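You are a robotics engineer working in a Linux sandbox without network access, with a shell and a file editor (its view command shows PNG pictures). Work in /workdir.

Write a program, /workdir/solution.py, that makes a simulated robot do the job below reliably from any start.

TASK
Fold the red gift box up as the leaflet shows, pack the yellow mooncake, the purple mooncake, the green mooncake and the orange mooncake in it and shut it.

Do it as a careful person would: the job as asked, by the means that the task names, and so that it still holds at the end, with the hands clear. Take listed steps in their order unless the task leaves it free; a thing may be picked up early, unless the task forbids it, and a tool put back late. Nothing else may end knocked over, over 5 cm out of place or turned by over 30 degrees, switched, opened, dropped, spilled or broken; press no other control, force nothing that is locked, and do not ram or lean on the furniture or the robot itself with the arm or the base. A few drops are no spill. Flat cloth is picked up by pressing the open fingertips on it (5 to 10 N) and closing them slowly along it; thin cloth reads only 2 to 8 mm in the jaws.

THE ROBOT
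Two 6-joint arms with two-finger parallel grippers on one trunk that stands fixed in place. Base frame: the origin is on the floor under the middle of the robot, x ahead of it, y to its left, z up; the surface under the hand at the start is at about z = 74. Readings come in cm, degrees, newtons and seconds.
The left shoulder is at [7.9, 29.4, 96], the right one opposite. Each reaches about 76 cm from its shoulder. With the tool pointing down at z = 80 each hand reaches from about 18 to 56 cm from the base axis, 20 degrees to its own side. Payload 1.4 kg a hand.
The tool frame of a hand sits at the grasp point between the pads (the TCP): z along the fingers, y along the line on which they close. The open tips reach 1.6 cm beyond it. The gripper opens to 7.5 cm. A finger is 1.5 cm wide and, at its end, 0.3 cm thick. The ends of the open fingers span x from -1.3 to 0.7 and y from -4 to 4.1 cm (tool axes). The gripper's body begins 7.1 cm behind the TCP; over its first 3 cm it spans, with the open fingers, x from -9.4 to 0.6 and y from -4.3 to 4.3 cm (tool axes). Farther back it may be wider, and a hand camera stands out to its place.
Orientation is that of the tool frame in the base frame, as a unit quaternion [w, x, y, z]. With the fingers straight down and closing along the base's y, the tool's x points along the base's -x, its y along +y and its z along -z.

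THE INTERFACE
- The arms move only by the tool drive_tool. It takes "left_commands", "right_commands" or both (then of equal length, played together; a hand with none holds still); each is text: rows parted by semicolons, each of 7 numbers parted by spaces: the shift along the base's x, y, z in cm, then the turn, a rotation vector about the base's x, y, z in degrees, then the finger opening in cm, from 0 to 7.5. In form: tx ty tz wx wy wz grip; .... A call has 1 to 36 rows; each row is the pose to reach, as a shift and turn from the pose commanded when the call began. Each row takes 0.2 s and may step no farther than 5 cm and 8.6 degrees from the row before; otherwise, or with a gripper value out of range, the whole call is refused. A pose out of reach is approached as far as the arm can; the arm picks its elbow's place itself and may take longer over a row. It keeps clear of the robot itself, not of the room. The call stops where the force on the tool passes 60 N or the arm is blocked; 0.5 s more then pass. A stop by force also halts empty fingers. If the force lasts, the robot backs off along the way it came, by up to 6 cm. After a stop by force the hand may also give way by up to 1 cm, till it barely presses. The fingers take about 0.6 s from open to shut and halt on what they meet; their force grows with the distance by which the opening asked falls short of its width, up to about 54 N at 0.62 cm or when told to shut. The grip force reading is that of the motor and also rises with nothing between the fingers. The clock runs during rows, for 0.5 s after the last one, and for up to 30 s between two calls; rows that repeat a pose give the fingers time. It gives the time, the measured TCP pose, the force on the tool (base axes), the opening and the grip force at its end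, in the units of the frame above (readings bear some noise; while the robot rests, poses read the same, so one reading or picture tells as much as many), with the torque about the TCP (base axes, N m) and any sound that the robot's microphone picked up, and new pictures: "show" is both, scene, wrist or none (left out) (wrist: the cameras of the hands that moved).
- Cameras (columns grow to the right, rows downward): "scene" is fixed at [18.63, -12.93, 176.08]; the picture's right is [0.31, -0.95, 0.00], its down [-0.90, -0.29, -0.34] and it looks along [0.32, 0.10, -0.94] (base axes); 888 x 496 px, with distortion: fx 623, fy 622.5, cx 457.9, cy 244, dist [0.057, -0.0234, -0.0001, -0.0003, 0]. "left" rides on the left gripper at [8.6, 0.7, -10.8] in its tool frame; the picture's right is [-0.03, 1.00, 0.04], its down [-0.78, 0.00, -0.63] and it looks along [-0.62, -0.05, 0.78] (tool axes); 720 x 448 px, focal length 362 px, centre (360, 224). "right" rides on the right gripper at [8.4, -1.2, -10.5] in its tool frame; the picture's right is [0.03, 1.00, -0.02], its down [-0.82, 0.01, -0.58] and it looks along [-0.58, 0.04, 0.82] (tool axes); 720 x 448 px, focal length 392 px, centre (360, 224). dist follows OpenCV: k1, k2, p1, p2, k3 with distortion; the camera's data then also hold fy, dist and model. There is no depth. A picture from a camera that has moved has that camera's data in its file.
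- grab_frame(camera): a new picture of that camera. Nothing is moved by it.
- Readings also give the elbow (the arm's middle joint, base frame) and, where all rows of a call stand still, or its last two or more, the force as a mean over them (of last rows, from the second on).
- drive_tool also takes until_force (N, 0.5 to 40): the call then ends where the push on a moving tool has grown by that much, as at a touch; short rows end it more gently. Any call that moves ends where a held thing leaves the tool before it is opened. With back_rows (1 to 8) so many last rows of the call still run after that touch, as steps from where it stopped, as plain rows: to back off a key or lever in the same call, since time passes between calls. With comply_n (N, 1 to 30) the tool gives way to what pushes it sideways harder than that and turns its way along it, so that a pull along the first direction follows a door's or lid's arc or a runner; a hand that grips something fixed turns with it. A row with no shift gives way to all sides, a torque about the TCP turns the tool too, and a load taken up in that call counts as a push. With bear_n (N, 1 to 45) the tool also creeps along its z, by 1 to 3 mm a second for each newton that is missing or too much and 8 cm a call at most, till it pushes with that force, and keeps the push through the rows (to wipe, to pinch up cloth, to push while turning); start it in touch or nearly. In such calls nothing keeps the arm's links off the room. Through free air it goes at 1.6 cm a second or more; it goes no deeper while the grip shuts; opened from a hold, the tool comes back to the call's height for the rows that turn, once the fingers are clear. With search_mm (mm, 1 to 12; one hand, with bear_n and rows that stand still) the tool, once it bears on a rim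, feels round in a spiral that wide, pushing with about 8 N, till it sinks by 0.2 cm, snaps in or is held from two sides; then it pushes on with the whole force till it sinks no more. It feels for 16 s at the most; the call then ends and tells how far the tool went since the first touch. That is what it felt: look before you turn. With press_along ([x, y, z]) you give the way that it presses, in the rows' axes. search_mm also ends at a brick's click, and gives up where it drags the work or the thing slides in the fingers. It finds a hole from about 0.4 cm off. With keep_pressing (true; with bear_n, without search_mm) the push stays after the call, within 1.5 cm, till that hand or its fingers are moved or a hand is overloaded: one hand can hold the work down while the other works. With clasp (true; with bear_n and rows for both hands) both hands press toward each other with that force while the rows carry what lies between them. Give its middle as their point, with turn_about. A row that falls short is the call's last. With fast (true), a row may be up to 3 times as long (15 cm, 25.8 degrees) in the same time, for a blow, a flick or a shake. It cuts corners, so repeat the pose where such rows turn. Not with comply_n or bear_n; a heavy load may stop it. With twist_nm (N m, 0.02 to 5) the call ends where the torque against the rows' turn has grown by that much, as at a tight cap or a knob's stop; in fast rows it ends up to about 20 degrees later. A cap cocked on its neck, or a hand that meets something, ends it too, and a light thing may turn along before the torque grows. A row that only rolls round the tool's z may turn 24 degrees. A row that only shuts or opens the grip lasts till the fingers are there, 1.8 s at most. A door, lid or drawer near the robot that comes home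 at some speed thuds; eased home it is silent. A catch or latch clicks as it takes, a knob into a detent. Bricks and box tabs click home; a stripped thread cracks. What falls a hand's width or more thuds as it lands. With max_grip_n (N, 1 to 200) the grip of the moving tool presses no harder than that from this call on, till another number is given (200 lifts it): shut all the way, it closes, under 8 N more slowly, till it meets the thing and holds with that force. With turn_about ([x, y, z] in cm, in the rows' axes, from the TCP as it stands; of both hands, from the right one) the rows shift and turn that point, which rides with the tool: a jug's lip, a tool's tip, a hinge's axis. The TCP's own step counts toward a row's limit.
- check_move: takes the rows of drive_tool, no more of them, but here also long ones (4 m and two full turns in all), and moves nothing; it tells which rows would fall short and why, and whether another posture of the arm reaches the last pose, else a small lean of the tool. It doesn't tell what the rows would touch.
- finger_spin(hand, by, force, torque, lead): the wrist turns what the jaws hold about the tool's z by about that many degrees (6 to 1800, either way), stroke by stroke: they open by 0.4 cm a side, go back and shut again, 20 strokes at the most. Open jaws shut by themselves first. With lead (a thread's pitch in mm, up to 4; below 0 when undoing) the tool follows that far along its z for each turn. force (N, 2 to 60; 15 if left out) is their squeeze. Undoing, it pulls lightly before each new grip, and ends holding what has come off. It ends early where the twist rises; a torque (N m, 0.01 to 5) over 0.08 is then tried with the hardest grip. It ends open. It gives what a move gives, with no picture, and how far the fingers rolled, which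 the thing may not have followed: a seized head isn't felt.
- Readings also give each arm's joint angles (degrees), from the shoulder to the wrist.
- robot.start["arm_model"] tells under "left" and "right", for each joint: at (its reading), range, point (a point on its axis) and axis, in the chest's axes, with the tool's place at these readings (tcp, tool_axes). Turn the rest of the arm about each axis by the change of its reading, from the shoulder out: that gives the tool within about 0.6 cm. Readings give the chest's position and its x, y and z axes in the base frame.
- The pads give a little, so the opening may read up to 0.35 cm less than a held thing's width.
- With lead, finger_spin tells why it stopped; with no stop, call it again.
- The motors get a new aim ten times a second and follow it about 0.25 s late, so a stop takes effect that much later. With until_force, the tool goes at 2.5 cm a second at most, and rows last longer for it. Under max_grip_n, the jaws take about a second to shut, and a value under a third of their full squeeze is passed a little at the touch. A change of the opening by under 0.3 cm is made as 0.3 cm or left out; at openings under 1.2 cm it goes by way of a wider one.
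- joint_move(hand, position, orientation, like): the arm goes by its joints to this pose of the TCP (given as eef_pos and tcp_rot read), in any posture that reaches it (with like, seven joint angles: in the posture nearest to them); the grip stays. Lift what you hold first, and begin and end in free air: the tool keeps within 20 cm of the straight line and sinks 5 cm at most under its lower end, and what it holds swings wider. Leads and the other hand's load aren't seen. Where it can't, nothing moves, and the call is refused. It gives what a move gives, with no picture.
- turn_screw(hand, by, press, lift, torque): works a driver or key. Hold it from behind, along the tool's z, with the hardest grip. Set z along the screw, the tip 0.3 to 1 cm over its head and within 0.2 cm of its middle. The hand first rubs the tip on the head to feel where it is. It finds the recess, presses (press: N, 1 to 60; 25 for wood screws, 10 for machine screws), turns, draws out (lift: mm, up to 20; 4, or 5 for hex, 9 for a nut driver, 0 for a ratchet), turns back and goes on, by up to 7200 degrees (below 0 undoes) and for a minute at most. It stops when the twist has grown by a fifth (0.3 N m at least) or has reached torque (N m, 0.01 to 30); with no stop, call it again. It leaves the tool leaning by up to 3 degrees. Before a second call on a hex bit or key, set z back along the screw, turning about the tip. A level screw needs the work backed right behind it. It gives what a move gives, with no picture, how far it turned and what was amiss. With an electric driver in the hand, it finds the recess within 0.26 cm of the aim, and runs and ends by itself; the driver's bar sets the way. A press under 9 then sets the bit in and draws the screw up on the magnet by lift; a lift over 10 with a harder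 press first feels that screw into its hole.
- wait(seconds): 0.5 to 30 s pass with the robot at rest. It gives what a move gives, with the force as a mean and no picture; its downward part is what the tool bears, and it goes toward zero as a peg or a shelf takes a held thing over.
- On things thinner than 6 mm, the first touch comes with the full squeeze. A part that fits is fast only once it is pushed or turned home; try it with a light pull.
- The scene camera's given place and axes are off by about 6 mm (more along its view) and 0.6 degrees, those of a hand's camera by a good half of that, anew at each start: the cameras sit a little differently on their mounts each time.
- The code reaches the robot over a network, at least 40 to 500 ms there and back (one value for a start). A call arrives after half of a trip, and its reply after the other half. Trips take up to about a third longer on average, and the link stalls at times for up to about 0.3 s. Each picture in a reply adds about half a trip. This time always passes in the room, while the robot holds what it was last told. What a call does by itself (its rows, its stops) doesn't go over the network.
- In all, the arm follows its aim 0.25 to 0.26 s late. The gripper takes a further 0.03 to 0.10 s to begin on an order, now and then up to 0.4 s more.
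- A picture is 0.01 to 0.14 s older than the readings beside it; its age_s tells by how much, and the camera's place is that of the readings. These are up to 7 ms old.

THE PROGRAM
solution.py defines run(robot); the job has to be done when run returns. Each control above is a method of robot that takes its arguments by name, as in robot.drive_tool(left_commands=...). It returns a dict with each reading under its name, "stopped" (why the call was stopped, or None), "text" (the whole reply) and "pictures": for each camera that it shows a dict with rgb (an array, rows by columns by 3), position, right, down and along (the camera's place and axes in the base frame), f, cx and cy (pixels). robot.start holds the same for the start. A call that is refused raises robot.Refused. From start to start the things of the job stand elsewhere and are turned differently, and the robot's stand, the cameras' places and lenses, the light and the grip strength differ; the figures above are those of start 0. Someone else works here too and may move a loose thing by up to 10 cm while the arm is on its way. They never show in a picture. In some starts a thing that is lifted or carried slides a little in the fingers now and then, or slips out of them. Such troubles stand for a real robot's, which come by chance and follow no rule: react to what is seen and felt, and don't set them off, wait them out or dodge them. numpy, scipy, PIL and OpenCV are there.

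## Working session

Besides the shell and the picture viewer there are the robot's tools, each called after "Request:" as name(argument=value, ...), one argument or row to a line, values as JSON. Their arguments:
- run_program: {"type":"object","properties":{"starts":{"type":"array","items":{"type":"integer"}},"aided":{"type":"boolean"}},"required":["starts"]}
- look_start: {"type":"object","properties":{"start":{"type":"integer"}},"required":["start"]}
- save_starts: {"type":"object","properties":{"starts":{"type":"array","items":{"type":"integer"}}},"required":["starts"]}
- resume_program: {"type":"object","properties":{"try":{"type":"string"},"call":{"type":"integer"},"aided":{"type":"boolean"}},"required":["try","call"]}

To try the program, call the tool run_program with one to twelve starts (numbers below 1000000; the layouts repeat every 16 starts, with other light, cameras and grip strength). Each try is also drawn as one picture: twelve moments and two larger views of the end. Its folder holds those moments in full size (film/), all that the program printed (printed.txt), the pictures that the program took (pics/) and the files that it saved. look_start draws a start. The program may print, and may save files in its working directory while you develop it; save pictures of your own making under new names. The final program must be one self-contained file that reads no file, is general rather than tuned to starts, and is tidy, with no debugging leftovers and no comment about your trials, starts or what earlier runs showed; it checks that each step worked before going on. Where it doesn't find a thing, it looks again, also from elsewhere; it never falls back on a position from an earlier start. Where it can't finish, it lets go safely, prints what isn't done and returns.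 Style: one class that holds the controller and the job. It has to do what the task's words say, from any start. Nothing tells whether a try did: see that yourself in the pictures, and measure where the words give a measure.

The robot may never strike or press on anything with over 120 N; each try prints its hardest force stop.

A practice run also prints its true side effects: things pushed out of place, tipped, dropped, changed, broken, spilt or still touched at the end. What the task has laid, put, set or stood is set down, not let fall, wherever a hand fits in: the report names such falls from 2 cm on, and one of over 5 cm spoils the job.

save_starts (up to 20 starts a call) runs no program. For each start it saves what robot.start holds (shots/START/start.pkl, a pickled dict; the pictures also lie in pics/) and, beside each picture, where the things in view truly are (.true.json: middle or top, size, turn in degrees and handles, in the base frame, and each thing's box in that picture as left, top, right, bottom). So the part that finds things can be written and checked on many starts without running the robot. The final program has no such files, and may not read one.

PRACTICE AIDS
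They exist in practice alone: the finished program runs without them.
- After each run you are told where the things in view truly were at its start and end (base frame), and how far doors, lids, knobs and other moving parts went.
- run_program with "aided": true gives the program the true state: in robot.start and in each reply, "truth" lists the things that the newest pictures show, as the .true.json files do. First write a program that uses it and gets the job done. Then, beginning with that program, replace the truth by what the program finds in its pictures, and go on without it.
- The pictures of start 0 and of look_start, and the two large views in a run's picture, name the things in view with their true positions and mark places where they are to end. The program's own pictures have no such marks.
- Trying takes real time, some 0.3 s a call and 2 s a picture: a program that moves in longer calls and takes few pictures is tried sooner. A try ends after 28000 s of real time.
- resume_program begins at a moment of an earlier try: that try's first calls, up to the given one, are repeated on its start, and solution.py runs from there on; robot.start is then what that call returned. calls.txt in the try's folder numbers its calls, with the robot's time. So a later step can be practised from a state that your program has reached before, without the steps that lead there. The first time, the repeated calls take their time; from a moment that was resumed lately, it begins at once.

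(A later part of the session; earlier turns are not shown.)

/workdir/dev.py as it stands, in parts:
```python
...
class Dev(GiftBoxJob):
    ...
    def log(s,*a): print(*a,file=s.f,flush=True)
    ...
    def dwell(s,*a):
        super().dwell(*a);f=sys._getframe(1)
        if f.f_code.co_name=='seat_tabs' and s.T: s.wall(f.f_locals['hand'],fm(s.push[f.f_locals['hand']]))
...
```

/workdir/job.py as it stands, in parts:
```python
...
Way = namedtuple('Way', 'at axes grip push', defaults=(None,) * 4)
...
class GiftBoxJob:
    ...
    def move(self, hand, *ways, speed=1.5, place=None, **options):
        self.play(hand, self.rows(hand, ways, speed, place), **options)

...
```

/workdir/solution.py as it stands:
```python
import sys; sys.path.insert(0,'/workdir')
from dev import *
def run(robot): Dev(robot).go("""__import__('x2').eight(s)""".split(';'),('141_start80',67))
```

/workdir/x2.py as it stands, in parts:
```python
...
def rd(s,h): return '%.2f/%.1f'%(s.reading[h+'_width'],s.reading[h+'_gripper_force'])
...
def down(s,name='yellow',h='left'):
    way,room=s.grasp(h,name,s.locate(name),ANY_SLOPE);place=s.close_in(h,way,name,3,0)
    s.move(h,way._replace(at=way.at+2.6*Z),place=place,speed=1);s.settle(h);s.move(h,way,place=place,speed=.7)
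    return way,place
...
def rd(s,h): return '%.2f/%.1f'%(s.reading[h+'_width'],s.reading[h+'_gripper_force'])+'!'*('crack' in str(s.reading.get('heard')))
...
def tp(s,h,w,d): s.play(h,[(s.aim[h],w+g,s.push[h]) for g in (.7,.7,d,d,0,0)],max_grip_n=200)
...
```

```bash
cd /workdir; r=$(ls runs | tail -1); grep "GRIP\|EXC" runs/$r/log.txt | cut -c1-200
```

```text
GRIP 0.2 16/16 18/18 -12/-12 -10/-10 -8/-8 -6/-6 -5/-5 16/16 -10/-10
GRIP 0.25 -6/-6 -4/-4 -3/-3 -10/-10 -8/-8 -6/-6 -5/-5 -3/-3 -1/-1
GRIP green 5.620:5.49/0.0 5.520:5.70/0.0 5.420:5.61/0.2 5.320:5.24/2.0 5.24/2.3 5.24/2.4 5.24/2.4
GRIP green 5.603:5.49/0.2 5.503:5.39/0.0 5.403:5.30/0.7 5.303:5.24/2.1 5.24/2.2 5.24/2.4 5.27/2.7
GRIP green 5.586:5.77/0.1 5.486:5.67/0.0 5.386:5.55/0.0 5.286:5.46/0.1 5.186:5.36/0.1 5.086:5.08/5.7 5.08/5.9 5.08/5.6 5.08/5.7
GRIP green 5.569:5.49/0.1 5.469:5.39/0.1 5.369:5.30/0.2 5.269:5.21/2.0 5.21/2.2 5.21/1.8 5.21/0.6
GRIP green 5.552:5.49/0.0 5.452:5.39/0.1 5.352:5.49/0.1 5.252:5.21/0.6 5.152:5.33/0.1 5.052:5.05/6.6 5.05/6.3 5.05/6.4 5.05/6.0
GRIP green 5.535:5.70/0.0 5.435:5.61/0.0 5.335:5.49/0.0 5.235:5.39/0.0 5.135:5.30/0.0 5.035:5.21/0.1 4.935:4.96/6.5 4.96/5.8 4.96/6.3 4.96/7.2
GRIP green 5.518:5.46/0.0 5.418:5.36/0.1 5.318:5.27/0.0 5.218:5.15/0.1 5.118:5.08/0.4 5.018:5.18/0.0 4.918:4.93/6.6 4.93/6.6 4.93/6.5 4.93/6.8
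GRIP orange 5.620:5.77/0.0 5.520:5.67/0.2 5.420:5.58/0.1 5.320:5.49/0.0 5.220:5.39/0.1 5.120:5.12/7.1 5.12/6.9 5.12/7.2 5.12/7.2
GRIP orange 5.603:5.49/0.0 5.503:5.39/0.0 5.403:5.30/0.1 5.303:5.24/1.8 5.203:5.18/3.4 5.18/3.3 5.18/3.4 5.18/3.5
GRIP orange 5.586:5.49/0.0 5.486:5.39/0.1 5.386:5.30/0.6 5.286:5.24/1.4 5.186:5.18/3.5 5.18/3.9 5.18/3.3 5.18/3.1
GRIP orange 5.569:5.49/0.1 5.469:5.39/0.1 5.369:5.30/0.2 5.269:5.24/1.7 5.169:5.33/0.0 5.069:5.08/7.3 5.08/7.1 5.08/7.2 5.08/7.0
GRIP orange 5.552:5.49/0.0 5.452:5.39/0.0 5.352:5.30/0.0 5.252:5.21/1.3 5.152:5.30/0.0 5.052:5.05/7.8 5.05/7.3 5.05/6.9 5.05/7.8
GRIP orange 5.535:5.46/0.1 5.435:5.36/0.0 5.335:5.27/0.1 5.235:5.18/1.9 5.135:5.30/0.0 5.035:5.05/7.9 5.05/7.4 5.05/7.3 5.05/6.6
GRIP orange 5.518:5.39/0.0 5.418:5.30/0.1 5.318:5.21/0.4 5.218:5.15/1.8 5.118:5.12/2.9 5.018:5.05/6.8 5.05/7.6 5.05/7.4 5.05/7.0
```

```bash
cd /workdir; ls; cat src/e_cake.py
```

```text
__pycache__
build.sh
cal.pkl
col.py
dev.py
e1.py
e2.py
e3.py
e4.py
e5.py
ed.py
ev.py
fw.sh
go.sh
job.py
leaf.pkl
lg.sh
lg2.sh
lib.py
lq.sh
mont.py
old_d_job.py
old_d_job2.py
pics
plan.py
pnp.py
rp.py
runs
shots
sim.py
so.py
solution.py
src
src_096
src_097
src_098
src_099
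src_126
src_132
src_137
src_141
src_150
st.sh
start0
t1.py
t10.py
t11.py
t12.py
t13.py
t14.py
t15.py
t16.py
t17.py
t18.py
t19.py
t2.py
t20.before
t20.py
t21.py
t22.py
t23.py
t24.py
t25.py
t26.py
t27.py
t28.py
t29.py
t3.py
t30.py
t31.py
t32.py
t33.py
t34.py
t35.py
t36.py
t37.py
t38.py
t39.py
t4.py
t40.py
t41.py
t42.py
t43.py
t44.py
t45.py
t46.py
t47.out
t47.py
t48.py
t49.py
t5.py
t50.py
t51.py
t52.py
t53.py
t6.py
t7.py
t8.py
t9.py
tr.py
v
vis.py
x1.py
x2.py
zm.py

    # ------------------------------------------------------------------------ the mooncakes

    def on_table(self, points):
        """Points in the frame of the leaflet, which stands square at the back of the table."""
        return (points - self.leaflet[:3]) @ turn(Z * self.leaflet[3])

    @staticmethod
    def nearer_hand(place):
        return 'left' if place[1] > 0 else 'right'

    def may_be(self, name, square):
        """Whether a square has the hue of this cake and is not known to be another one."""
        lowest, highest = CAKE_HUES[name]
        return lowest < square.hue < highest and self.apart(square.place, self.cakes_but(name)) > 4

    @staticmethod
    def apart(place, others):
        return min((np.linalg.norm(place[:2] - other[:2]) for other in others), default=np.inf)

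    def sight(self, name, view, least):
        """The places on the table that look like this cake in a view."""
        for square in self.squares(view, np.array([40, 0, self.state[2]]), 75, .35, [self.cake_size - .1], range(0, 90, 15)):
            back, side, _ = self.on_table(square.place[:3])
            if (self.table_front - 10 < back < 25 * (abs(side) > LEAFLET_HALF + 5) and abs(side) < TABLE_HALF
                    and square.score > least and self.may_be(name, square)):
                yield square.place

    def measure(self, view, place, name, leniency):
        """Fits a square block to the edges near a place; gives nothing unless it is this cake."""
        pose, chance = self.camera_pose(self.state, view), np.random.default_rng(0)
        image = np.log(view.picture['rgb'].astype(np.float32) + 15)
        unit = np.array([(x, y, z) for z in (1, 0) for x, y in ((.5, -.5), (.5, .5), (-.5, .5), (-.5, -.5))])
        starts, ends = np.r_[0:8, 0:4], np.array([1, 2, 3, 0, 5, 6, 7, 4, 4, 5, 6, 7])

        def corners(blocks):
            x, y, heading, size, height = blocks.T[..., None]
            u, v = size * unit[:, 0], size * unit[:, 1]
            return np.stack([x + u * cos(heading) - v * sin(heading), y + u * sin(heading) + v * cos(heading),
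                             place[2] + height * unit[:, 2]], -1)

        def rate(blocks, reach):
            points = corners(blocks)
            facing = ((points[:, :4] - points[:, [3, 0, 1, 2]]) * (pose[0] - points[:, :4])).sum(2) > 0
            pixels = project(view.picture, pose, points)
            along = pixels[:, ends] - pixels[:, starts]
            length = np.linalg.norm(along, axis=2) + 1e-6
            normal = (along[..., ::-1] * (reach, -reach) / length[..., None])[:, :, None]
            line = pixels[:, starts, None] + along[:, :, None] * np.linspace(.08, .92, 8)[:, None]
            smooth = cv2.GaussianBlur(image, (0, 0), reach / 2)
            one, other, free = (sample(plane, spots.reshape(len(blocks), -1, 2)).reshape(len(blocks), 12, 8, -1)
                                for plane, spots in ((smooth, line + normal), (smooth, line - normal), (view.free, line)))
            step = ((one - other) * (free > 0)).mean(2)
            step = np.linalg.norm(2 * step - 1.3 * step.mean(2, keepdims=True), axis=2)
            weight = np.c_[facing | True, facing, (facing != np.roll(facing, 1, 1)) / 2]
            return (weight * step / (step + .25)).sum(1) / weight.sum(1)

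        blocks = np.c_[place[:2] + chance.uniform(-2.5, 2.5, (9000, 2)), chance.uniform(0, 90, 9000),
                       np.tile((self.cake_size, CAKE_HEIGHT), (9000, 1))]
        for reach in (5, 4, 3, 2.5, 2, 1.6, 1.4, 1.2):
            scores = rate(blocks, reach)
            best = blocks[np.argsort(-scores)[:int(3 * reach ** 2)]]
            blocks = best[chance.integers(len(best), size=1500)] + chance.normal(size=(1500, 5)) * (1, 1, 15, .8, .4) * reach / 30
            blocks[:, 3:] = np.clip(blocks[:, 3:], (4.9, 2.1), (6.2, 2.8))
        x, y, heading, size, _ = best[0]
        place = np.array([x, y, place[2], place[3] + wrap(heading - place[3], 90)])
        hue, saturation = self.top_tint(view, place)
        square = Square(scores.max(), place, size, hue)
        if square.score > .52 - leniency and saturation > .1 and self.may_be(name, square):
            return square

    def top_tint(self, view, place, front=-2):
        """The colour that shows where the top of a cake would be."""
        spots = np.array([(x, y, CAKE_HEIGHT) for x in np.linspace(front, 2, 9) for y in np.linspace(-2, 2, 9)])
        pixels = project(view.picture, self.camera_pose(self.state, view), spots[None] @ turn(Z * place[3]).T + place[:3])
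        return self.tint(view.camera, sample(view.picture['rgb'], pixels))

    def look_at(self, place, aheads=(20, 35, 5, 50, -10, -20), yaws=(0, -40, 40, -80, 80)):
        """A view of a place on the table from above, past the robot's trunk."""
        hand = self.nearer_hand(place)
        frame = np.r_[place[:3], bearing(*(place[:3] - shoulder(hand))[:2])]
        ways = [self.gazing(tool(yaw, ahead), 0 * Z, distance) for distance in (28, 36) for ahead in aheads for yaw in yaws]
        rays = np.array([self.frame(hand, frame)[1] @ (way.at + way.axes @ EYE) for way in ways])
        gaps = place[0] + rays[:, 0] / rays[:, 2] * (TRUNK[1, 2] - place[2]) - TRUNK[1, 0]
        ways = [way for way, gap in zip(ways, gaps) if gap >= min(3, np.median(gaps))]
        self.travel(hand, self.roomiest(hand, ways, place=frame), frame)
        self.idle.add(hand)
        return self.view(hand)

    def hints(self, name, last, least):
        """Where a cake may be: where it lay last, else where a camera shows it, else where a search finds it."""
        search = [self.leaflet[:3] + turn(Z * self.leaflet[3]) @ (back, k * side, 0)
                  for back, side in ((-33, 34), (-14, 28), (-20, 42), (-33, 10)) for k in (1, -1)]
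        yield from last
        yield from self.sight(name, self.view('scene'), least)
        for spot in last + search:
            yield from islice(self.sight(name, self.look_at(spot), least), 2)
            yield from self.sight(name, self.view('scene'), least)

    def locate(self, name):
        """Finds a cake and measures it from close by; a second search goes after fainter signs."""
        last = [self.cakes.pop(name)] if name in self.cakes else []
        for least, leniency in ((.42, 0), (.28, .05)):
            ruled_out = []
            for hint in self.hints(name, last, least):
                if self.apart(hint, ruled_out) < 2.5:
                    continue
                ruled_out.append(hint)
                cake = (self.measure(self.look_at(hint), hint, name, leniency)
                        or self.measure(self.look_at(hint, yaws=(60, -60, 20)), hint, name, leniency))
                if cake:
                    self.sizes_seen.append(cake.size)
                    self.cakes[name], self.cake_size = cake.place, np.percentile(self.sizes_seen, 25)
                    return cake.place
        raise Unfinished(f'the {name} mooncake is not to be found')

    def grasp(self, hand, name, place, aheads):
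        """The best waypoint with the jaws astride a cake, in the cake's frame, and the room that it leaves."""
        things = self.things(name)
        ways = [Way(turn(Z * yaw) @ (min(.3, (25 - ahead) / 30), 0, .7), tool(yaw, ahead), 7.5)
                for ahead in aheads for yaw in (0, 90, -90, 180)]
        return max(((way, round(self.room(hand, way, things, 3.5, place), 1)) for way in ways), key=lambda pair: pair[1])

    def strain(self, hand, name, place, aheads):
        """How hard it is for a hand to take a cake at a place."""
        return 20 * max(0, .3 - self.grasp(hand, name, place, aheads)[1]) + 3 * (hand != self.nearer_hand(place))

    def close_in(self, hand, way, name, height, leniency):
        """Brings the jaws over a cake and finds it from there; its size in the picture tells how far off it is."""
        place = self.cakes[name]
        for _ in range(3):
            self.travel(hand, way._replace(at=way.at + height * (Z - way.axes[:, 2])), place)
            self.settle(hand)
            self.idle.add(hand)
            view = self.view(hand)
            cake = self.measure(view, place, name, leniency)
            if not cake or abs(cake.place[3] - place[3]) > 10:
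                return None
            eye = self.camera_pose(self.state, view)[0]
            aimed, place = place, np.r_[eye + (cake.place[:3] - eye) * self.cake_size / cake.size, cake.place[3]]
            if np.linalg.norm(place[:2] - aimed[:2]) < 1.5:
                return place

    def pick(self, hand, name, aheads):
        """Takes a cake gently and lifts it; tells the hand's pose in the frame of the cake."""
        # In the hand's shadow a cake may hardly stand out from the table.
        for height, leniency in ((3, 0), (4.5, .06), (6, .1), (2.5, .14), (4, .2)):
            way, room = self.grasp(hand, name, self.locate(name), aheads)
            if room < -2:
                break
            place = self.close_in(hand, way, name, height, leniency)
            if place is None:
                continue
            self.move(hand, way._replace(at=way.at + 2.6 * Z), place=place, speed=1)
            self.settle(hand)
            self.move(hand, way, place=place, speed=.7)
            caught = self.nip(hand)
            if not caught:
                self.move(hand, Way(grip=7.5))
            held = Way(*self.tip(hand, place=place))
            self.move(hand, Way(way.at + 4 * Z), place=place, speed=.7)
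            if caught and self.holds_cake(hand):
                quarter = turn(-Z * 90 * round(bearing(*held.axes[:2, 1]) / 90 - 1))
                del self.cakes[name]
                self.idle.discard(hand)
                self.carried[hand] = name, held, place
                return Way(quarter @ held.at, quarter @ held.axes)
            self.move(hand, Way(grip=7.5))
        raise Unfinished(f'the {name} mooncake cannot be picked up')

    def tap(self, hand, opening):
        """Sets the jaws by way of a wider opening, as they leave small changes out; tells by how much they miss it."""
        self.play(hand, [(self.aim[hand], opening + more, self.push[hand]) for more in (.4, .4, 0, 0)], max_grip_n=200)
        return self.width(hand) - opening

    def nip(self, hand):
        """Closes on a cake notch by notch until it resists.

        Jaws that are kept from their opening eat into soft food, so each notch is asked for by its widest opening."""
        self.move(hand, Way(grip=self.cake_size + .6), Way(), max_grip_n=CAKE_GRIP)
        if self.width(hand) > self.cake_size + .75:
            return False
        if hand not in self.notch:
            asked = self.cake_size + .5 - np.arange(9) * NOTCH * 2 / 9
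            misses = [self.tap(hand, opening) for opening in asked]
            self.notch[hand] = min(asked, key=lambda widest: np.var(misses - (widest - asked) % NOTCH)) - NOTCH / 8
        for opening in np.arange(self.notch[hand], self.cake_size - .5, -NOTCH):
            self.tap(hand, opening)
            if self.reading[hand + '_gripper_force'] > CAKE_GRIP:
                break
        return self.holds_cake(hand)

    def holds_cake(self, hand):
        """Where the jaws feel nothing, they make sure by shutting gently."""
        if self.reading[hand + '_gripper_force'] < CAKE_GRIP / 2:
            self.squeeze(hand, CAKE_GRIP)
            self.dwell(2)
        return self.width(hand) > self.cake_size / 2

    def put(self, hand, held, place, route=((0, 4), (0, .5))):
        """Sets the cake down by way of points before and above its place; tells whether it was held to the end."""
        name = self.carried[hand][0]
        first, *ways = (held._replace(at=held.at + (x, 0, z)) for x, z in route)
        self.travel(hand, first, place)
        self.settle(hand)
        kept = self.holds_cake(hand)
        if kept:
            for way in ways:
                self.move(hand, way, place=place, speed=.6)
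                self.settle(hand)
            self.move(hand, Way(ways[-1].at - (route[-1][1] + .25) * Z), Way(), place=place, speed=.3)
            self.move(hand, Way(grip=self.width(hand) + .9), Way(), Way(), place=place)
            self.move(hand, Way(first.at + Z), place=place, speed=1)
        del self.carried[hand]
        self.move(hand, Way(grip=7.5))
        self.cakes[name] = place
        self.idle.add(hand)
        return kept

    def bother(self, name, place, boxes):
        """How much a cake at this place is in the way, and how hard it is to take up for packing."""
        return 4 * self.intrusion(place, boxes) + max(self.strain(self.nearer_hand(place), name, place, [ahead]) for ahead in SLOPES)

    @staticmethod
    def intrusion(place, boxes):
        """How far a place lies within the room that the hands need around the box at any of its places."""
        x, y, _ = np.array([(place[:3] - box[:3]) @ turn(Z * box[3]) for box in boxes]).T
        return np.min([np.interp(x, (16, 24), (36, 29)) - np.abs(y), x + 21, 36 - x], 0).max(initial=0)

    def free_spots(self, hand, name, boxes):
        """Places on a hand's side of the table at which a cake may wait, each after its cost."""
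        spots = []
        for back, side in np.mgrid[self.table_front + 6:5:2, -54:55:2].reshape(2, -1).T:
            at = self.leaflet[:3] + turn(Z * self.leaflet[3]) @ (back, side, 0)
            out = (at - shoulder(hand))[:2]
            gap = self.apart(at, self.cakes_but(name))
            cost = (8 * max(0, 11 - gap) + (np.linalg.norm(out) - 42) ** 2 / 50 + max(0, abs(side) - 48)
                    + 10 * max(0, self.table_front + 4 + abs(side) / 10 - back))
            if hand == self.nearer_hand(at):
                spots.append((cost, np.r_[at, bearing(*out)]))
        spots.sort(key=lambda spot: spot[0] + 4 * self.intrusion(spot[1], boxes))
        return [(cost + self.bother(name, spot, boxes), spot) for cost, spot in spots[:30]]

    def set_aside(self, name, boxes):
        """Moves a cake to where it is out of the way and easy to take up again, as long as that gains anything."""
        for _ in range(3):
            start = self.cakes[name] if name in self.cakes else self.locate(name)
            bother = self.bother(name, start, boxes)
            spots = {hand: self.free_spots(hand, name, boxes) if bother > 6 else [] for hand in SIDE}
            choices = [(cost + self.strain(hand, name, start, ANY_SLOPE), hand)
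                       for hand in SIDE for cost, _ in sorted(spots[hand], key=lambda spot: spot[0])[:1] if cost + 4 < bother]
            if not choices:
                break
            hand = min(choices)[1]
            held, things = self.pick(hand, name, ANY_SLOPE), self.things()
            _, spot = min(spots[hand], key=lambda spot: spot[0] - 20 * min(.5, self.room(hand, held, things, 3.5, spot[1])))
            self.put(hand, held, spot)
            self.locate(name)
        self.cleared.add(name)

    def lies_at(self, name, place):
        """Looks, from up to three sides, whether the top of this cake, not red card, shows at a place in the box."""
        lowest, highest = CAKE_HUES[name]
        tints = (self.top_tint(self.look_at(place, (20, 5, 28), [yaw]), place, 0) for yaw in (0, -40, 30))
        return any(lowest < hue < highest and saturation > .2 for hue, saturation in tints)

    def pack(self, name, end, side):
        """Lays a cake into a quarter of the box, as far back as it goes, so that the tuck finds room in front."""
        def strain(hand):
            return self.strain(hand, name, self.cakes[name], [SLOPES[end > 0]])

        if name not in self.cakes or min(map(strain, SIDE)) > 25:
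            self.set_aside(name, [self.state[:4]])
        hand = min(SIDE, key=strain)
        held = self.pick(hand, name, [SLOPES[end > 0]])
        size = self.cake_size
        self.expect()
        self.inspect(OTHER[hand], 'front wall')
        x = FLOOR_X - CARD / 2 - size * (1 - end / 2)
        place = np.r_[self.state[:3] + turn(Z * self.state[3]) @ (x, side * (size / 2 + .9), CARD), self.state[3]]
        spare = min(2, 2 * (FLOOR_X - CARD / 2 - size))
        route = [(-1.2, WALL + 1.5), (-1.2, .5)] if end > 0 else [(0, WALL + 1.5), (0, 4), (-spare, 3.6), (-spare, .5)]
        if self.put(hand, held, place, route + [(.6, .4)]) and self.lies_at(name, place):
            self.packed.add(name)
```

```bash
cd /workdir; cat x2.py | tail -80; cat go.sh; cat st.sh; cat build.sh
```

```text
    s.play(h,[(s.aim[h],6.2,s.push[h])]*2,max_grip_n=200);o=[]
    for w in np.arange(5.39,4.9,-.02):
        s.play(h,[(s.aim[h],g,s.push[h]) for g in [w+d]*2+[w]*n]);o.append('%.2f:%s'%(w,rd(s,h)))
        if s.reading[h+'_gripper_force']>9: break
    s.log('GRIP',name,*o);o=[]
    for i in range(4): s.dwell(2);o.append(rd(s,h))
    s.log('GRIP hold',*o);jog(s,h,way,place,'pos');o=[]
    for w in np.arange(5.31,4.8,-.047):
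        s.play(h,[(s.aim[h],g,s.push[h]) for g in [w+d]*2+[w]*n]);o.append('%.2f:%s'%(w,rd(s,h)))
        if s.reading[h+'_gripper_force']>3: break
    s.log('GRIP after',*o)
    s.move(h,Way(grip=7.5));s.move(h,Way(way.at+5*Z),place=place)
def rd(s,h): return '%.2f/%.1f'%(s.reading[h+'_width'],s.reading[h+'_gripper_force'])+'!'*('crack' in str(s.reading.get('heard')))
def five(s):
  rng=np.random.default_rng(1)
  for name,h,d,n,lim in (('green','left',.4,2,1),('orange','right',.4,2,4),('yellow','left',.7,2,2)):
    way,place=down(s,name,h)
    s.play(h,[(s.aim[h],6.2,s.push[h])]*2,max_grip_n=200);o=[]
    for w in np.arange(5.37,5.16,-.02):
        t=s.reading['t'];s.play(h,[(s.aim[h],g,s.push[h]) for g in [w+d]*2+[w]*n]);o.append('%.2f:%s(%.1f)'%(w,rd(s,h),s.reading['t']-t))
        if '!' in o[-1]: break
    s.log('GRIP',name,*o);o=[]
    for i in range(24):
        s.play(h,[(s.aim[h],7.5 if i%2 else rng.uniform(5.8,7),s.push[h])]);t=s.reading['t']
        s.play(h,[(s.aim[h],0,s.push[h])],max_grip_n=lim);a=rd(s,h);s.dwell(.5);b=rd(s,h)
        o.append(a if a[:4]==b[:4] else a+'>'+b)
    s.log('GRIP lim',lim,*o)
    s.move(h,Way(grip=7.5));s.move(h,Way(way.at+5*Z),place=place)
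def six(s,lims=(3,4,5,6),n=22):
  for (name,h),lim in zip((('green','left'),('orange','right'),('yellow','left'),('purple',None)),lims):
    h=h or s.nearer_hand(s.locate(name))
    way,place=down(s,name,h);o=[]
    for i in range(n):
        s.play(h,[(s.aim[h],0,s.push[h])],max_grip_n=lim);a=rd(s,h)
        s.move(h,Way(way.at+1.5*Z),place=place,speed=.7);b=rd(s,h)
        s.move(h,Way(way.at-.25*Z),Way(),place=place,speed=.3);c=rd(s,h)
        s.move(h,Way(grip=7.5),Way(way.at),place=place)
        o.append(a if a[:4]==b[:4]==c[:4] and '!' not in b+c else a+'>'+b+'>'+c)
    s.log('GRIP lim',lim,h,*o)
    s.move(h,Way(way.at+5*Z),place=place)
def nip(s,h,start,least=1.3):
    asked,step,last,o=start,.015,0,[]
    while asked>4.7:
        s.play(h,[(s.aim[h],g,s.push[h]) for g in (asked+.4,asked+.4,asked,asked)])
        if s.width(h)<last-.05: step=.093
        last=s.width(h)
        if step>.05:o.append('%.3f:%s'%(asked,rd(s,h)))
        if s.reading[h+'_gripper_force']>least: break
        asked-=step
    return o
def seven(s,n=7):
  for (name,h),least in zip((('green','left'),('orange','right'),('yellow','left')),(1.3,1.3,3.2)):
    way,place=down(s,name,h);s.play(h,[(s.aim[h],6.2,s.push[h])]*2,max_grip_n=200)
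    for i in range(n):
        o=nip(s,h,5.58)[-2:];s.dwell(2);o.append(rd(s,h))
        s.move(h,Way(way.at+1.5*Z),place=place,speed=.7);o.append(rd(s,h))
        s.move(h,Way(way.at-.25*Z),Way(),place=place,speed=.3);o.append(rd(s,h))
        s.move(h,Way(grip=7.5),Way(way.at),place=place)
        s.log('GRIP',name,*o)
    s.move(h,Way(way.at+5*Z),place=place)
def tp(s,h,w,d): s.play(h,[(s.aim[h],w+g,s.push[h]) for g in (.7,.7,d,d,0,0)],max_grip_n=200)
def eight(s,h='left'):
    for d in (.2,.25):
        o=[]
        for w in np.arange(5.45,5.3,-.017):
            tp(s,h,w,d);a=round(100*(s.width(h)-w));s.move(h,Way(s.tip(h,s.aim[h])[0]+.2*Z),Way(),Way());o.append('%d/%d'%(a,round(100*(s.width(h)-w))))
        s.log('GRIP',d,*o)
    for name,h in (('green','left'),('orange','right')):
        way,place=down(s,name,h)
        for i in range(7):
            o=[]
            for w in np.arange(5.62-i*.017,4.9,-.1):
                tp(s,h,w,.2);o.append('%.3f:%s'%(w,rd(s,h)))
                if s.reading[h+'_gripper_force']>(1.4 if h=='left' else 3.3): break
            s.dwell(2);o.append(rd(s,h))
            s.move(h,Way(way.at+1.5*Z),place=place,speed=.7);o.append(rd(s,h))
            s.move(h,Way(way.at-.25*Z),Way(),place=place,speed=.3);o.append(rd(s,h))
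            s.move(h,Way(grip=7.5),Way(way.at),place=place)
            s.log('GRIP',name,*o)
        s.move(h,Way(way.at+5*Z),place=place)
# usage: go.sh "step;step" [try call]
cd /workdir; sh build.sh; python3 -c "import job" || exit 1
R=None; [ -n "$2" ] && R="('$2',$3)"
cat > solution.py <<EOT
import sys; sys.path.insert(0,'/workdir')
from dev import *
def run(robot): Dev(robot).go("""$1""".split(';'),$R)
EOT
S1="s.survey();s.make_room()";S2="s.fold_end_walls()";S3="s.fold_ears()";S4="s.fold_side_walls()";S5="s.pack_cakes()";S6="s.fold_lid_flaps()";S7="s.close_box()"
cd /workdir; cat src/*.py > job.py
```

```bash
cd /workdir; cat >> x2.py <<'EOT'
def nine(s,d=.25):
    for name,h in (('green','left'),('orange','right')):
        way,place=down(s,name,h)
        for i in range(7):
            o=[]
            s.move(h,Way(grip=6.1),Way(),max_grip_n=1.4)
            for w in np.arange(5.72-i*.017,4.9,-.1):
                tp(s,h,w,d);o.append('%.3f:%s'%(w,rd(s,h)))
                if s.reading[h+'_gripper_force']>1.4: break
            o=o[-3:]
            s.dwell(2);o.append(rd(s,h))
            s.move(h,Way(way.at+1.5*Z),place=place,speed=.7);o.append(rd(s,h))
            s.move(h,Way(way.at-.25*Z),Way(),place=place,speed=.3);o.append(rd(s,h))
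            s.move(h,Way(grip=7.5),Way(way.at),place=place)
            s.log('GRIP',name,*o)
        s.move(h,Way(way.at+5*Z),place=place)
EOT
sh go.sh "__import__('x2').nine(s)" 141_start80 67; grep GRIP runs/152*/log.txt | cut -c1-260; cat dev.py | head -120
```

```text
GRIP 0.2 16/16 18/18 -12/-12 -10/-10 -8/-8 -6/-6 -5/-5 16/16 -10/-10
GRIP 0.25 -6/-6 -4/-4 -3/-3 -10/-10 -8/-8 -6/-6 -5/-5 -3/-3 -1/-1
GRIP green 5.620:5.49/0.0 5.520:5.70/0.0 5.420:5.61/0.2 5.320:5.24/2.0 5.24/2.3 5.24/2.4 5.24/2.4
GRIP green 5.603:5.49/0.2 5.503:5.39/0.0 5.403:5.30/0.7 5.303:5.24/2.1 5.24/2.2 5.24/2.4 5.27/2.7
GRIP green 5.586:5.77/0.1 5.486:5.67/0.0 5.386:5.55/0.0 5.286:5.46/0.1 5.186:5.36/0.1 5.086:5.08/5.7 5.08/5.9 5.08/5.6 5.08/5.7
GRIP green 5.569:5.49/0.1 5.469:5.39/0.1 5.369:5.30/0.2 5.269:5.21/2.0 5.21/2.2 5.21/1.8 5.21/0.6
GRIP green 5.552:5.49/0.0 5.452:5.39/0.1 5.352:5.49/0.1 5.252:5.21/0.6 5.152:5.33/0.1 5.052:5.05/6.6 5.05/6.3 5.05/6.4 5.05/6.0
GRIP green 5.535:5.70/0.0 5.435:5.61/0.0 5.335:5.49/0.0 5.235:5.39/0.0 5.135:5.30/0.0 5.035:5.21/0.1 4.935:4.96/6.5 4.96/5.8 4.96/6.3 4.96/7.2
GRIP green 5.518:5.46/0.0 5.418:5.36/0.1 5.318:5.27/0.0 5.218:5.15/0.1 5.118:5.08/0.4 5.018:5.18/0.0 4.918:4.93/6.6 4.93/6.6 4.93/6.5 4.93/6.8
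GRIP orange 5.620:5.77/0.0 5.520:5.67/0.2 5.420:5.58/0.1 5.320:5.49/0.0 5.220:5.39/0.1 5.120:5.12/7.1 5.12/6.9 5.12/7.2 5.12/7.2
GRIP orange 5.603:5.49/0.0 5.503:5.39/0.0 5.403:5.30/0.1 5.303:5.24/1.8 5.203:5.18/3.4 5.18/3.3 5.18/3.4 5.18/3.5
GRIP orange 5.586:5.49/0.0 5.486:5.39/0.1 5.386:5.30/0.6 5.286:5.24/1.4 5.186:5.18/3.5 5.18/3.9 5.18/3.3 5.18/3.1
GRIP orange 5.569:5.49/0.1 5.469:5.39/0.1 5.369:5.30/0.2 5.269:5.24/1.7 5.169:5.33/0.0 5.069:5.08/7.3 5.08/7.1 5.08/7.2 5.08/7.0
GRIP orange 5.552:5.49/0.0 5.452:5.39/0.0 5.352:5.30/0.0 5.252:5.21/1.3 5.152:5.30/0.0 5.052:5.05/7.8 5.05/7.3 5.05/6.9 5.05/7.8
GRIP orange 5.535:5.46/0.1 5.435:5.36/0.0 5.335:5.27/0.1 5.235:5.18/1.9 5.135:5.30/0.0 5.035:5.05/7.9 5.05/7.4 5.05/7.3 5.05/6.6
GRIP orange 5.518:5.39/0.0 5.418:5.30/0.1 5.318:5.21/0.4 5.218:5.15/1.8 5.118:5.12/2.9 5.018:5.05/6.8 5.05/7.6 5.05/7.4 5.05/7.0
from job import *
import pickle,time,os,sys,traceback,shutil
np.set_printoptions(suppress=True,linewidth=220,precision=1)
def fm(v): return ','.join('%.1f'%x for x in v)
def ab(n): return ''.join(x[0] for x in n.split()) if n!='lid' else 'lid'
class Spy:
    def __init__(s,robot,job): s.robot=robot;s.job=job;s.start=robot.start;s.Refused=robot.Refused
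    def __getattr__(s,n):
        f=getattr(s.robot,n)
        def g(**k):
            s.job.n+=1;r=f(**k);s.job.note(r);return r
        return g
class Dev(GiftBoxJob):
    def __init__(s,robot):
        s.n=0;s.T={};s.fresh={};s.f=open('log.txt','w');s.nobs=0
        super().__init__(Spy(robot,s));s.note(robot.start);shutil.copy('/workdir/job.py','job_used.py')
    def log(s,*a): print(*a,file=s.f,flush=True)
    def note(s,r):
        for e in r.get('truth') or []:
            n=e['name'].replace('red gift box ','');s.T[n]=e;s.fresh[n]=s.n
        ex={k:v for k,v in r.items() if not k.startswith(('left_','right_','chest','stopped in','head')) and 'allow a turn' not in k and k not in('text','t','truth','pictures','arm_model') and v}
        if ex: s.log('   !!',ex)
        elif re.search('click|thud|crack|sound|heard',r.get('text','')): s.log('   !! snd',re.findall('.{0,30}(?:click|thud|crack).{0,30}',r['text']))
    def tru(s,since,changed=False):
        o=[];last=s.__dict__.setdefault('last',{})
        for n,e in s.T.items():
            if s.fresh[n]<since: continue
            if 'now' in e: v='%s=%.0f'%(ab(n),e['now']);key=np.array([e['now']/2.])
            elif n=='red gift box': v='box(%.1f %.1f %.1f %d t%d)'%(*e['centre'],e['yaw']+90,e['tilt']);key=np.r_[np.array(e['centre'])*4,e['yaw']/1.5,e['tilt']/1.5]
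            elif 'cake' in n and 'red gift box' in s.T and np.linalg.norm(np.subtract(e['centre'],s.T['red gift box']['centre']))<8 and n.split()[0] not in [c[0] for c in s.carried.values()]:
                b=s.T['red gift box'];p=np.subtract(e['centre'],b['centre'])@turn(Z*(b['yaw']+90));v='%s[%.1f %.1f %.1f]'%(n[:3],*p);key=np.r_[p*1.5,0,0]
            elif 'cake' in n: v='%s(%.1f %.1f %.1f %d t%d)'%(n[:3],*e['centre'],e['yaw'],e['tilt']);key=np.r_[np.array(e['centre'])*4,e['yaw']/2,e['tilt']/2]
            else: continue
            if n not in last or np.abs(key-last[n]).max()>=1:
                if n in last or 'now' not in e or abs(e['now'])>2: o.append(v)
                last[n]=key
        return ' '.join(o)
    def play(s,hand,rws,**k):
        rows={hand:rws}
        who=[f.name for f in traceback.extract_stack() if f.name not in('play','move','<lambda>')][-1];info=[]
        for h,R in rows.items():
            ob=s.obstacles(h);c=np.min([s.clearance(h,m,g,ob,0 if who=='travel' else 9) for m,g,_ in R[::2]+R[-1:]],0);M=np.array([m for m,_,_ in R])
            lim=''.join(str(i+1) for i in np.flatnonzero(((M<=LOWEST+.01)|(M>=HIGHEST-.01)).any(0)))
            info.append(' '.join('%s:%.1f'%(n,v) for n,v in zip(('arm','card','table','trunk','leaf'),c) if v<(.5 if n!='card' or who=='travel' else -9))+(' LIM'+lim if lim else ''))
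        try: super().play(hand,rws,**k)
        finally:
            for h,i in zip(rows,info):
                open('joints.txt','a').write(' '.join(map(str,[s.n,who,h,*s.aim[h].round(2),*s.motors(h).round(2),*s.drag[h].round(2),*s.push[h].round(1)]))+'\n')
                p=s.tip(h)[0];e=p-s.tip(h,s.aim[h])[0];t=s.tru(s.n);dull=who=='tap' and not t or who in('travel','let_up','hold_down') and not i and not t and np.abs(e).max()<1.3
                s.log('%s%3d %s'%('.' if dull else ' ',s.n,who[:9]),h[0],fm(p),'e',fm(e),'w%.1f'%s.width(h)+(' g%.1f'%s.reading[h+'_gripper_force'] if who=='pick' else ''),'F%.1f'%np.linalg.norm(s.push[h]) if who=='follow' else '',i,t)
    def view(s,*a):
        v=super().view(*a);t=s.tru(s.n)
        if t: s.log(' %3d view'%s.n,t)
        return v
    def observe(s,*cams,views=(),**kw):
        n0=s.n;views=list(views)+[s.view(c) for c in cams];t=time.process_time()
        pickle.dump(dict(state=s.state.copy(),doubt=s.doubt.copy(),T={k:v for k,v in s.T.items() if s.fresh[k]>=n0},reading={k:v for k,v in s.reading.items() if k!='pictures'},cakes=s.cakes,red_level=s.red_level,
            views=[(v.camera,dict(v.picture,rgb=cv2.imencode('.jpg',v.picture['rgb'],[1,97,cv2.IMWRITE_JPEG_SAMPLING_FACTOR,cv2.IMWRITE_JPEG_SAMPLING_FACTOR_444])[1])) for v in views]),open('obs%03d.pkl'%s.n,'wb'))
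        r=super().observe(views=views,**kw);b=s.T.get('red gift box');sd=np.sqrt(np.diag(s.doubt))
        d=s.state[:4]-(np.r_[b['centre'][:2],b['centre'][2]-.15,b['yaw']+90] if b else 0)
        s.log(' %3d OBS %s %.2f'%(s.n,''.join(v.camera[0] for v in views),r),fm(d),*['%s=%.0f%s%s'%(ab(n),s.angle(n),'?' if sd[i]>4 else '','(%.0f)'%s.T[n]['now'] if s.fresh.get(n,-1)>=n0 and abs(s.T[n]['now']-s.angle(n))>3 else '') for n,i in CREASE.items() if abs(s.angle(n))>3 or (s.fresh.get(n,-1)>=n0 and abs(s.T[n]['now'])>3)],'%.1fs'%(time.process_time()-t))
        s.mark()
        return r
    def go(s,steps,resume=None):
        if resume:
            d=pickle.load(open('/workdir/runs/%s/at%03d.pkl'%resume,'rb'));d.pop('T');d.pop('fresh');s.__dict__.update(d)
            s.adrift=set(SIDE)
        for st in steps:
            s.log('==',st,'from call',s.n,'t',s.reading['t'])
            try: exec(st,dict(globals(),s=s))
            except Exception: s.log('EXC',repr(sys.exc_info()[1]),[(f.name,f.lineno) for f in traceback.extract_tb(sys.exc_info()[2])][2:]);break
            s.mark()
        s.last={};s.log('END',s.n,'t%d'%s.reading['t'],s.tru(0))
    def refind(s):
        s.log('NOTE refind',s.n);super().refind()
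    def mark(s):
        pickle.dump({k:v for k,v in s.__dict__.items() if k not in('robot','f','reading')},open('at%03d.pkl'%s.n,'wb'))
    def measure(s,view,place,*a):
        r=super().measure(view,place,*a);T=[(np.linalg.norm(place[:2]-e['centre'][:2]),k,e) for k,e in s.T.items() if 'cake' in k]
        if T: d,k,e=min(T,key=lambda t:t[0]);s.log(' %3d MEAS'%s.n,k[:3],'d%.1f'%d,'%.2f err %s y%.0f sz%.1f h%d'%(r.score,fm(r.place[:2]-e['centre'][:2]),wrap(r.place[3]-e['yaw'],90),r.size-e['size'][0],r.hue) if r else 'NONE')
        return r
    def lies_at(s,*a):
        r=super().lies_at(*a)
        if not r: s.log('NOTE not in box',s.n)
        return r
    def until(s,aim,done,action,*a):
        k=[]
        def act():
            s.log('--',aim,s.n,'AGAIN%d'%len(k) if k else '');s.mark();k.append(1)
            try: return action()
            except Unfinished as e: s.log('NOTE',s.n,str(e)[:90]);raise
        super().until(aim,done,act,*a)
    def wall(s,h,tag):
        o,t,i=[s.T[h+' '+n]['now'] for n in SIDE_WALL]
        s.log('  W',tag,'w%.2f'%s.width(h),o,t,'Y%.3f'%(9.8+6.3*cos(o)+.7*cos(o+t)+6.4*cos(o+t+i)),'z%.3f'%(6.3*sin(o)+.7*sin(o+t)+6.4*sin(o+t+i)-.15*abs(cos(o+t+i))),s.T[h+' back ear']['now'],s.T['red gift box']['tilt'],s.clicks or '')
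    def dwell(s,*a):
        super().dwell(*a);f=sys._getframe(1)
        if f.f_code.co_name=='seat_tabs' and s.T: s.wall(f.f_locals['hand'],fm(s.push[f.f_locals['hand']]))
    def snap(s,h,name,target,half=40):
        v=s.view(h);P=s.frame(h)[0]+s.frame(h)[1]@target;px=project(v.picture,s.camera_pose(s.state,v),P)
        im=cv2.getRectSubPix(v.picture['rgb'],(3*half,2*half),tuple(map(float,px)))
        cv2.imwrite(name+'.png',cv2.resize(im,(600,400),interpolation=cv2.INTER_CUBIC)[...,::-1])
ALL='s.survey();s.make_room();s.fold_end_walls();s.fold_ears();s.fold_side_walls();s.pack_cakes();s.fold_lid_flaps();s.close_box()'
def _tap(s,h,o):
    r=GiftBoxJob.tap(s,h,o);s.__dict__.setdefault('taps',[]).append('%.3f:%.2f/%.1f'%(o,s.width(h),s.reading[h+'_gripper_force']));return r
def _nip(s,h):
    s.taps=[];r=GiftBoxJob.nip(s,h);s.log(' %3d TAPS'%s.n,h[0],'%.2f'%s.cake_size,*s.taps);return r
Dev.tap=_tap;Dev.nip=_nip
```

Request:
resume_program(
  try="141_start80",
  call=67,
  aided=true,
)

```text
start 80: the program ran to its end; ended at 475 s after 166 calls; force stops 0; side effects: moon red bean broken; picture: runs/153_start80/film.png
truly, at the start (base frame, cm): red gift box middle [41.1, 4.8, 74.2], turned -88.0 degrees; yellow mooncake middle [48.2, 31.4, 75.2], turned -49.0 degrees; red gift box inside top [41.5, 4.8, 74.3], turned -88.0 degrees; purple mooncake middle [59.1, -26.0, 75.2], turned -62.0 degrees; green mooncake middle [50.7, 41.9, 75.2], turned 158.0 degrees; orange mooncake middle [30.7, -20.9, 75.2], turned 83.0 degrees; red gift box right front ear middle [32.0, -7.8, 74.2], turned to -0.0 degrees (shut 90.0, open 0.0); red gift box right outer wall middle [41.5, -8.2, 74.2], turned to 0.0 degrees (shut 90.0, open 0.0);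 red gift box right wall top middle [41.6, -11.7, 74.2], turned to 0.0 degrees (shut 90.0, open 0.0); red gift box right inner wall middle [41.7, -15.1, 74.2], turned to 0.0 degrees (shut 90.0, open 0.0); red gift box front wall middle [31.6, 4.5, 74.2], turned to 0.0 degrees (shut 90.0, open 0.0); red gift box left front ear middle [31.3, 16.9, 74.2], turned to -0.0 degrees (shut 90.0, open 0.0); red gift box left wall top middle [40.6, 21.3, 74.2], turned to 0.0 degrees (shut 90.0, open 0.0); red gift box left inner wall middle [40.5, 24.7, 74.2], turned to 0.0 degrees (shut 90.0, open 0.0); red gift box left outer wall middle [40.7, 17.8, 74.2], turned to 0.0 degrees (shut 90.0, open 0.0); red gift box right back ear middle [50.9, -7.3, 74.2], turned to 0.0 degrees (shut 90.0, open 0.0)
truly, at the end (base frame, cm): red gift box middle [41.1, 4.8, 74.2], turned -88.0 degrees; yellow mooncake middle [48.2, 31.4, 75.2], turned -49.0 degrees; red gift box inside top [41.5, 4.8, 74.3], turned -88.0 degrees; purple mooncake middle [47.9, -34.4, 75.2], turned -96.0 degrees; green mooncake middle [51.0, 42.9, 75.2], turned 157.0 degrees; orange mooncake middle [31.3, -19.6, 75.2], turned 82.0 degrees; red gift box right inner wall middle [41.7, -15.1, 74.2], turned to 0.0 degrees (shut 90.0, open 0.0); red gift box right front ear middle [32.0, -7.8, 74.2], turned to -0.0 degrees (shut 90.0, open 0.0); red gift box right wall top middle [41.6, -11.7, 74.2], turned to 0.0 degrees (shut 90.0, open 0.0); red gift box right outer wall middle [41.5, -8.2, 74.2], turned to 0.0 degrees (shut 90.0, open 0.0); red gift box left inner wall middle [40.5, 24.7, 74.2], turned to 0.0 degrees (shut 90.0, open 0.0); red gift box left wall top middle [40.6, 21.3, 74.2], turned to 0.0 degrees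 (shut 90.0, open 0.0); red gift box left back ear middle [50.1, 17.4, 74.2], turned to 0.0 degrees (shut 90.0, open 0.0); red gift box right back ear middle [50.9, -7.3, 74.2], turned to 0.0 degrees (shut 90.0, open 0.0); red gift box left outer wall middle [40.7, 17.8, 74.2], turned to 0.0 degrees (shut 90.0, open 0.0); red gift box front wall middle [31.6, 4.5, 74.2], turned to 0.0 degrees (shut 90.0, open 0.0)
truly, parts that move: red gift box right front ear turns from 90 (shut) to 0 (open) degrees: -0 at the start, -0 to -0 on the way, -0 at the end; red gift box right outer wall turns from 90 (shut) to 0 (open) degrees: 0 at the start, 0 to 0 on the way, 0 at the end; red gift box right wall top turns from 90 (shut) to 0 (open) degrees: 0 at the start, 0 to 0 on the way, 0 at the end; red gift box right inner wall turns from 90 (shut) to 0 (open) degrees: 0 at the start, 0 to 0 on the way, 0 at the end; red gift box front wall turns from 90 (shut) to 0 (open) degrees: 0 at the start, 0 to 0 on the way, 0 at the end; red gift box left front ear turns from 90 (shut) to 0 (open) degrees: -0 at the start, -0 to -0 on the way, -0 at the end; red gift box left wall top turns from 90 (shut) to 0 (open) degrees: 0 at the start, 0 to 0 on the way, 0 at the end; red gift box left inner wall turns from 90 (shut) to 0 (open) degrees: 0 at the start, 0 to 0 on the way, 0 at the end
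```

```bash
cd /workdir; grep GRIP runs/153*/log.txt | cut -c1-260
```

```text
GRIP green 5.420:5.42/0.0 5.320:5.30/0.1 5.220:5.24/2.3 5.24/2.0 5.24/1.8 5.24/1.3
GRIP green 5.503:5.49/0.0 5.403:5.39/0.1 5.303:5.24/2.0 5.24/2.4 5.24/2.2 5.24/2.0
GRIP green 5.486:5.39/0.1 5.386:5.30/0.3 5.286:5.24/1.9 5.24/1.9 5.24/1.7 5.24/2.0
GRIP green 5.469:5.39/0.1 5.369:5.30/0.8 5.269:5.24/2.3 5.24/1.9 5.24/2.2 5.24/1.8
GRIP green 5.452:5.39/0.0 5.352:5.30/0.3 5.252:5.24/2.0 5.24/1.5 5.24/1.5 5.24/1.7
GRIP green 5.435:5.42/0.0 5.335:5.33/0.4 5.235:5.24/2.0 5.24/1.9 5.24/2.0 5.27/2.2
GRIP green 5.518:5.46/0.0 5.418:5.36/0.0 5.318:5.27/1.6 5.27/1.0 5.30/1.6 5.30/2.0
GRIP orange 5.420:5.39/0.1 5.320:5.30/0.1 5.220:5.24/2.4 5.24/2.5 5.24/2.2 5.24/2.5
GRIP orange 5.503:5.42/0.0 5.403:5.33/0.2 5.303:5.27/1.9 5.24/1.7 5.24/1.1 5.24/1.5
GRIP orange 5.386:5.36/0.1 5.286:5.27/1.3 5.186:5.21/2.4 5.21/2.6 5.21/3.1 5.21/2.6
GRIP orange 5.469:5.39/0.1 5.369:5.30/0.5 5.269:5.24/2.6 5.24/2.6 5.24/2.0 5.24/2.0
GRIP orange 5.452:5.39/0.1 5.352:5.30/1.1 5.252:5.24/2.3 5.24/2.2 5.24/1.7 5.24/2.0
GRIP orange 5.435:5.36/0.0 5.335:5.27/1.3 5.235:5.24/3.3 5.24/2.6 5.24/3.1 5.24/3.0
GRIP orange 5.418:5.39/0.1 5.318:5.30/0.1 5.218:5.24/1.7 5.24/2.0 5.24/1.9 5.24/1.8
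```

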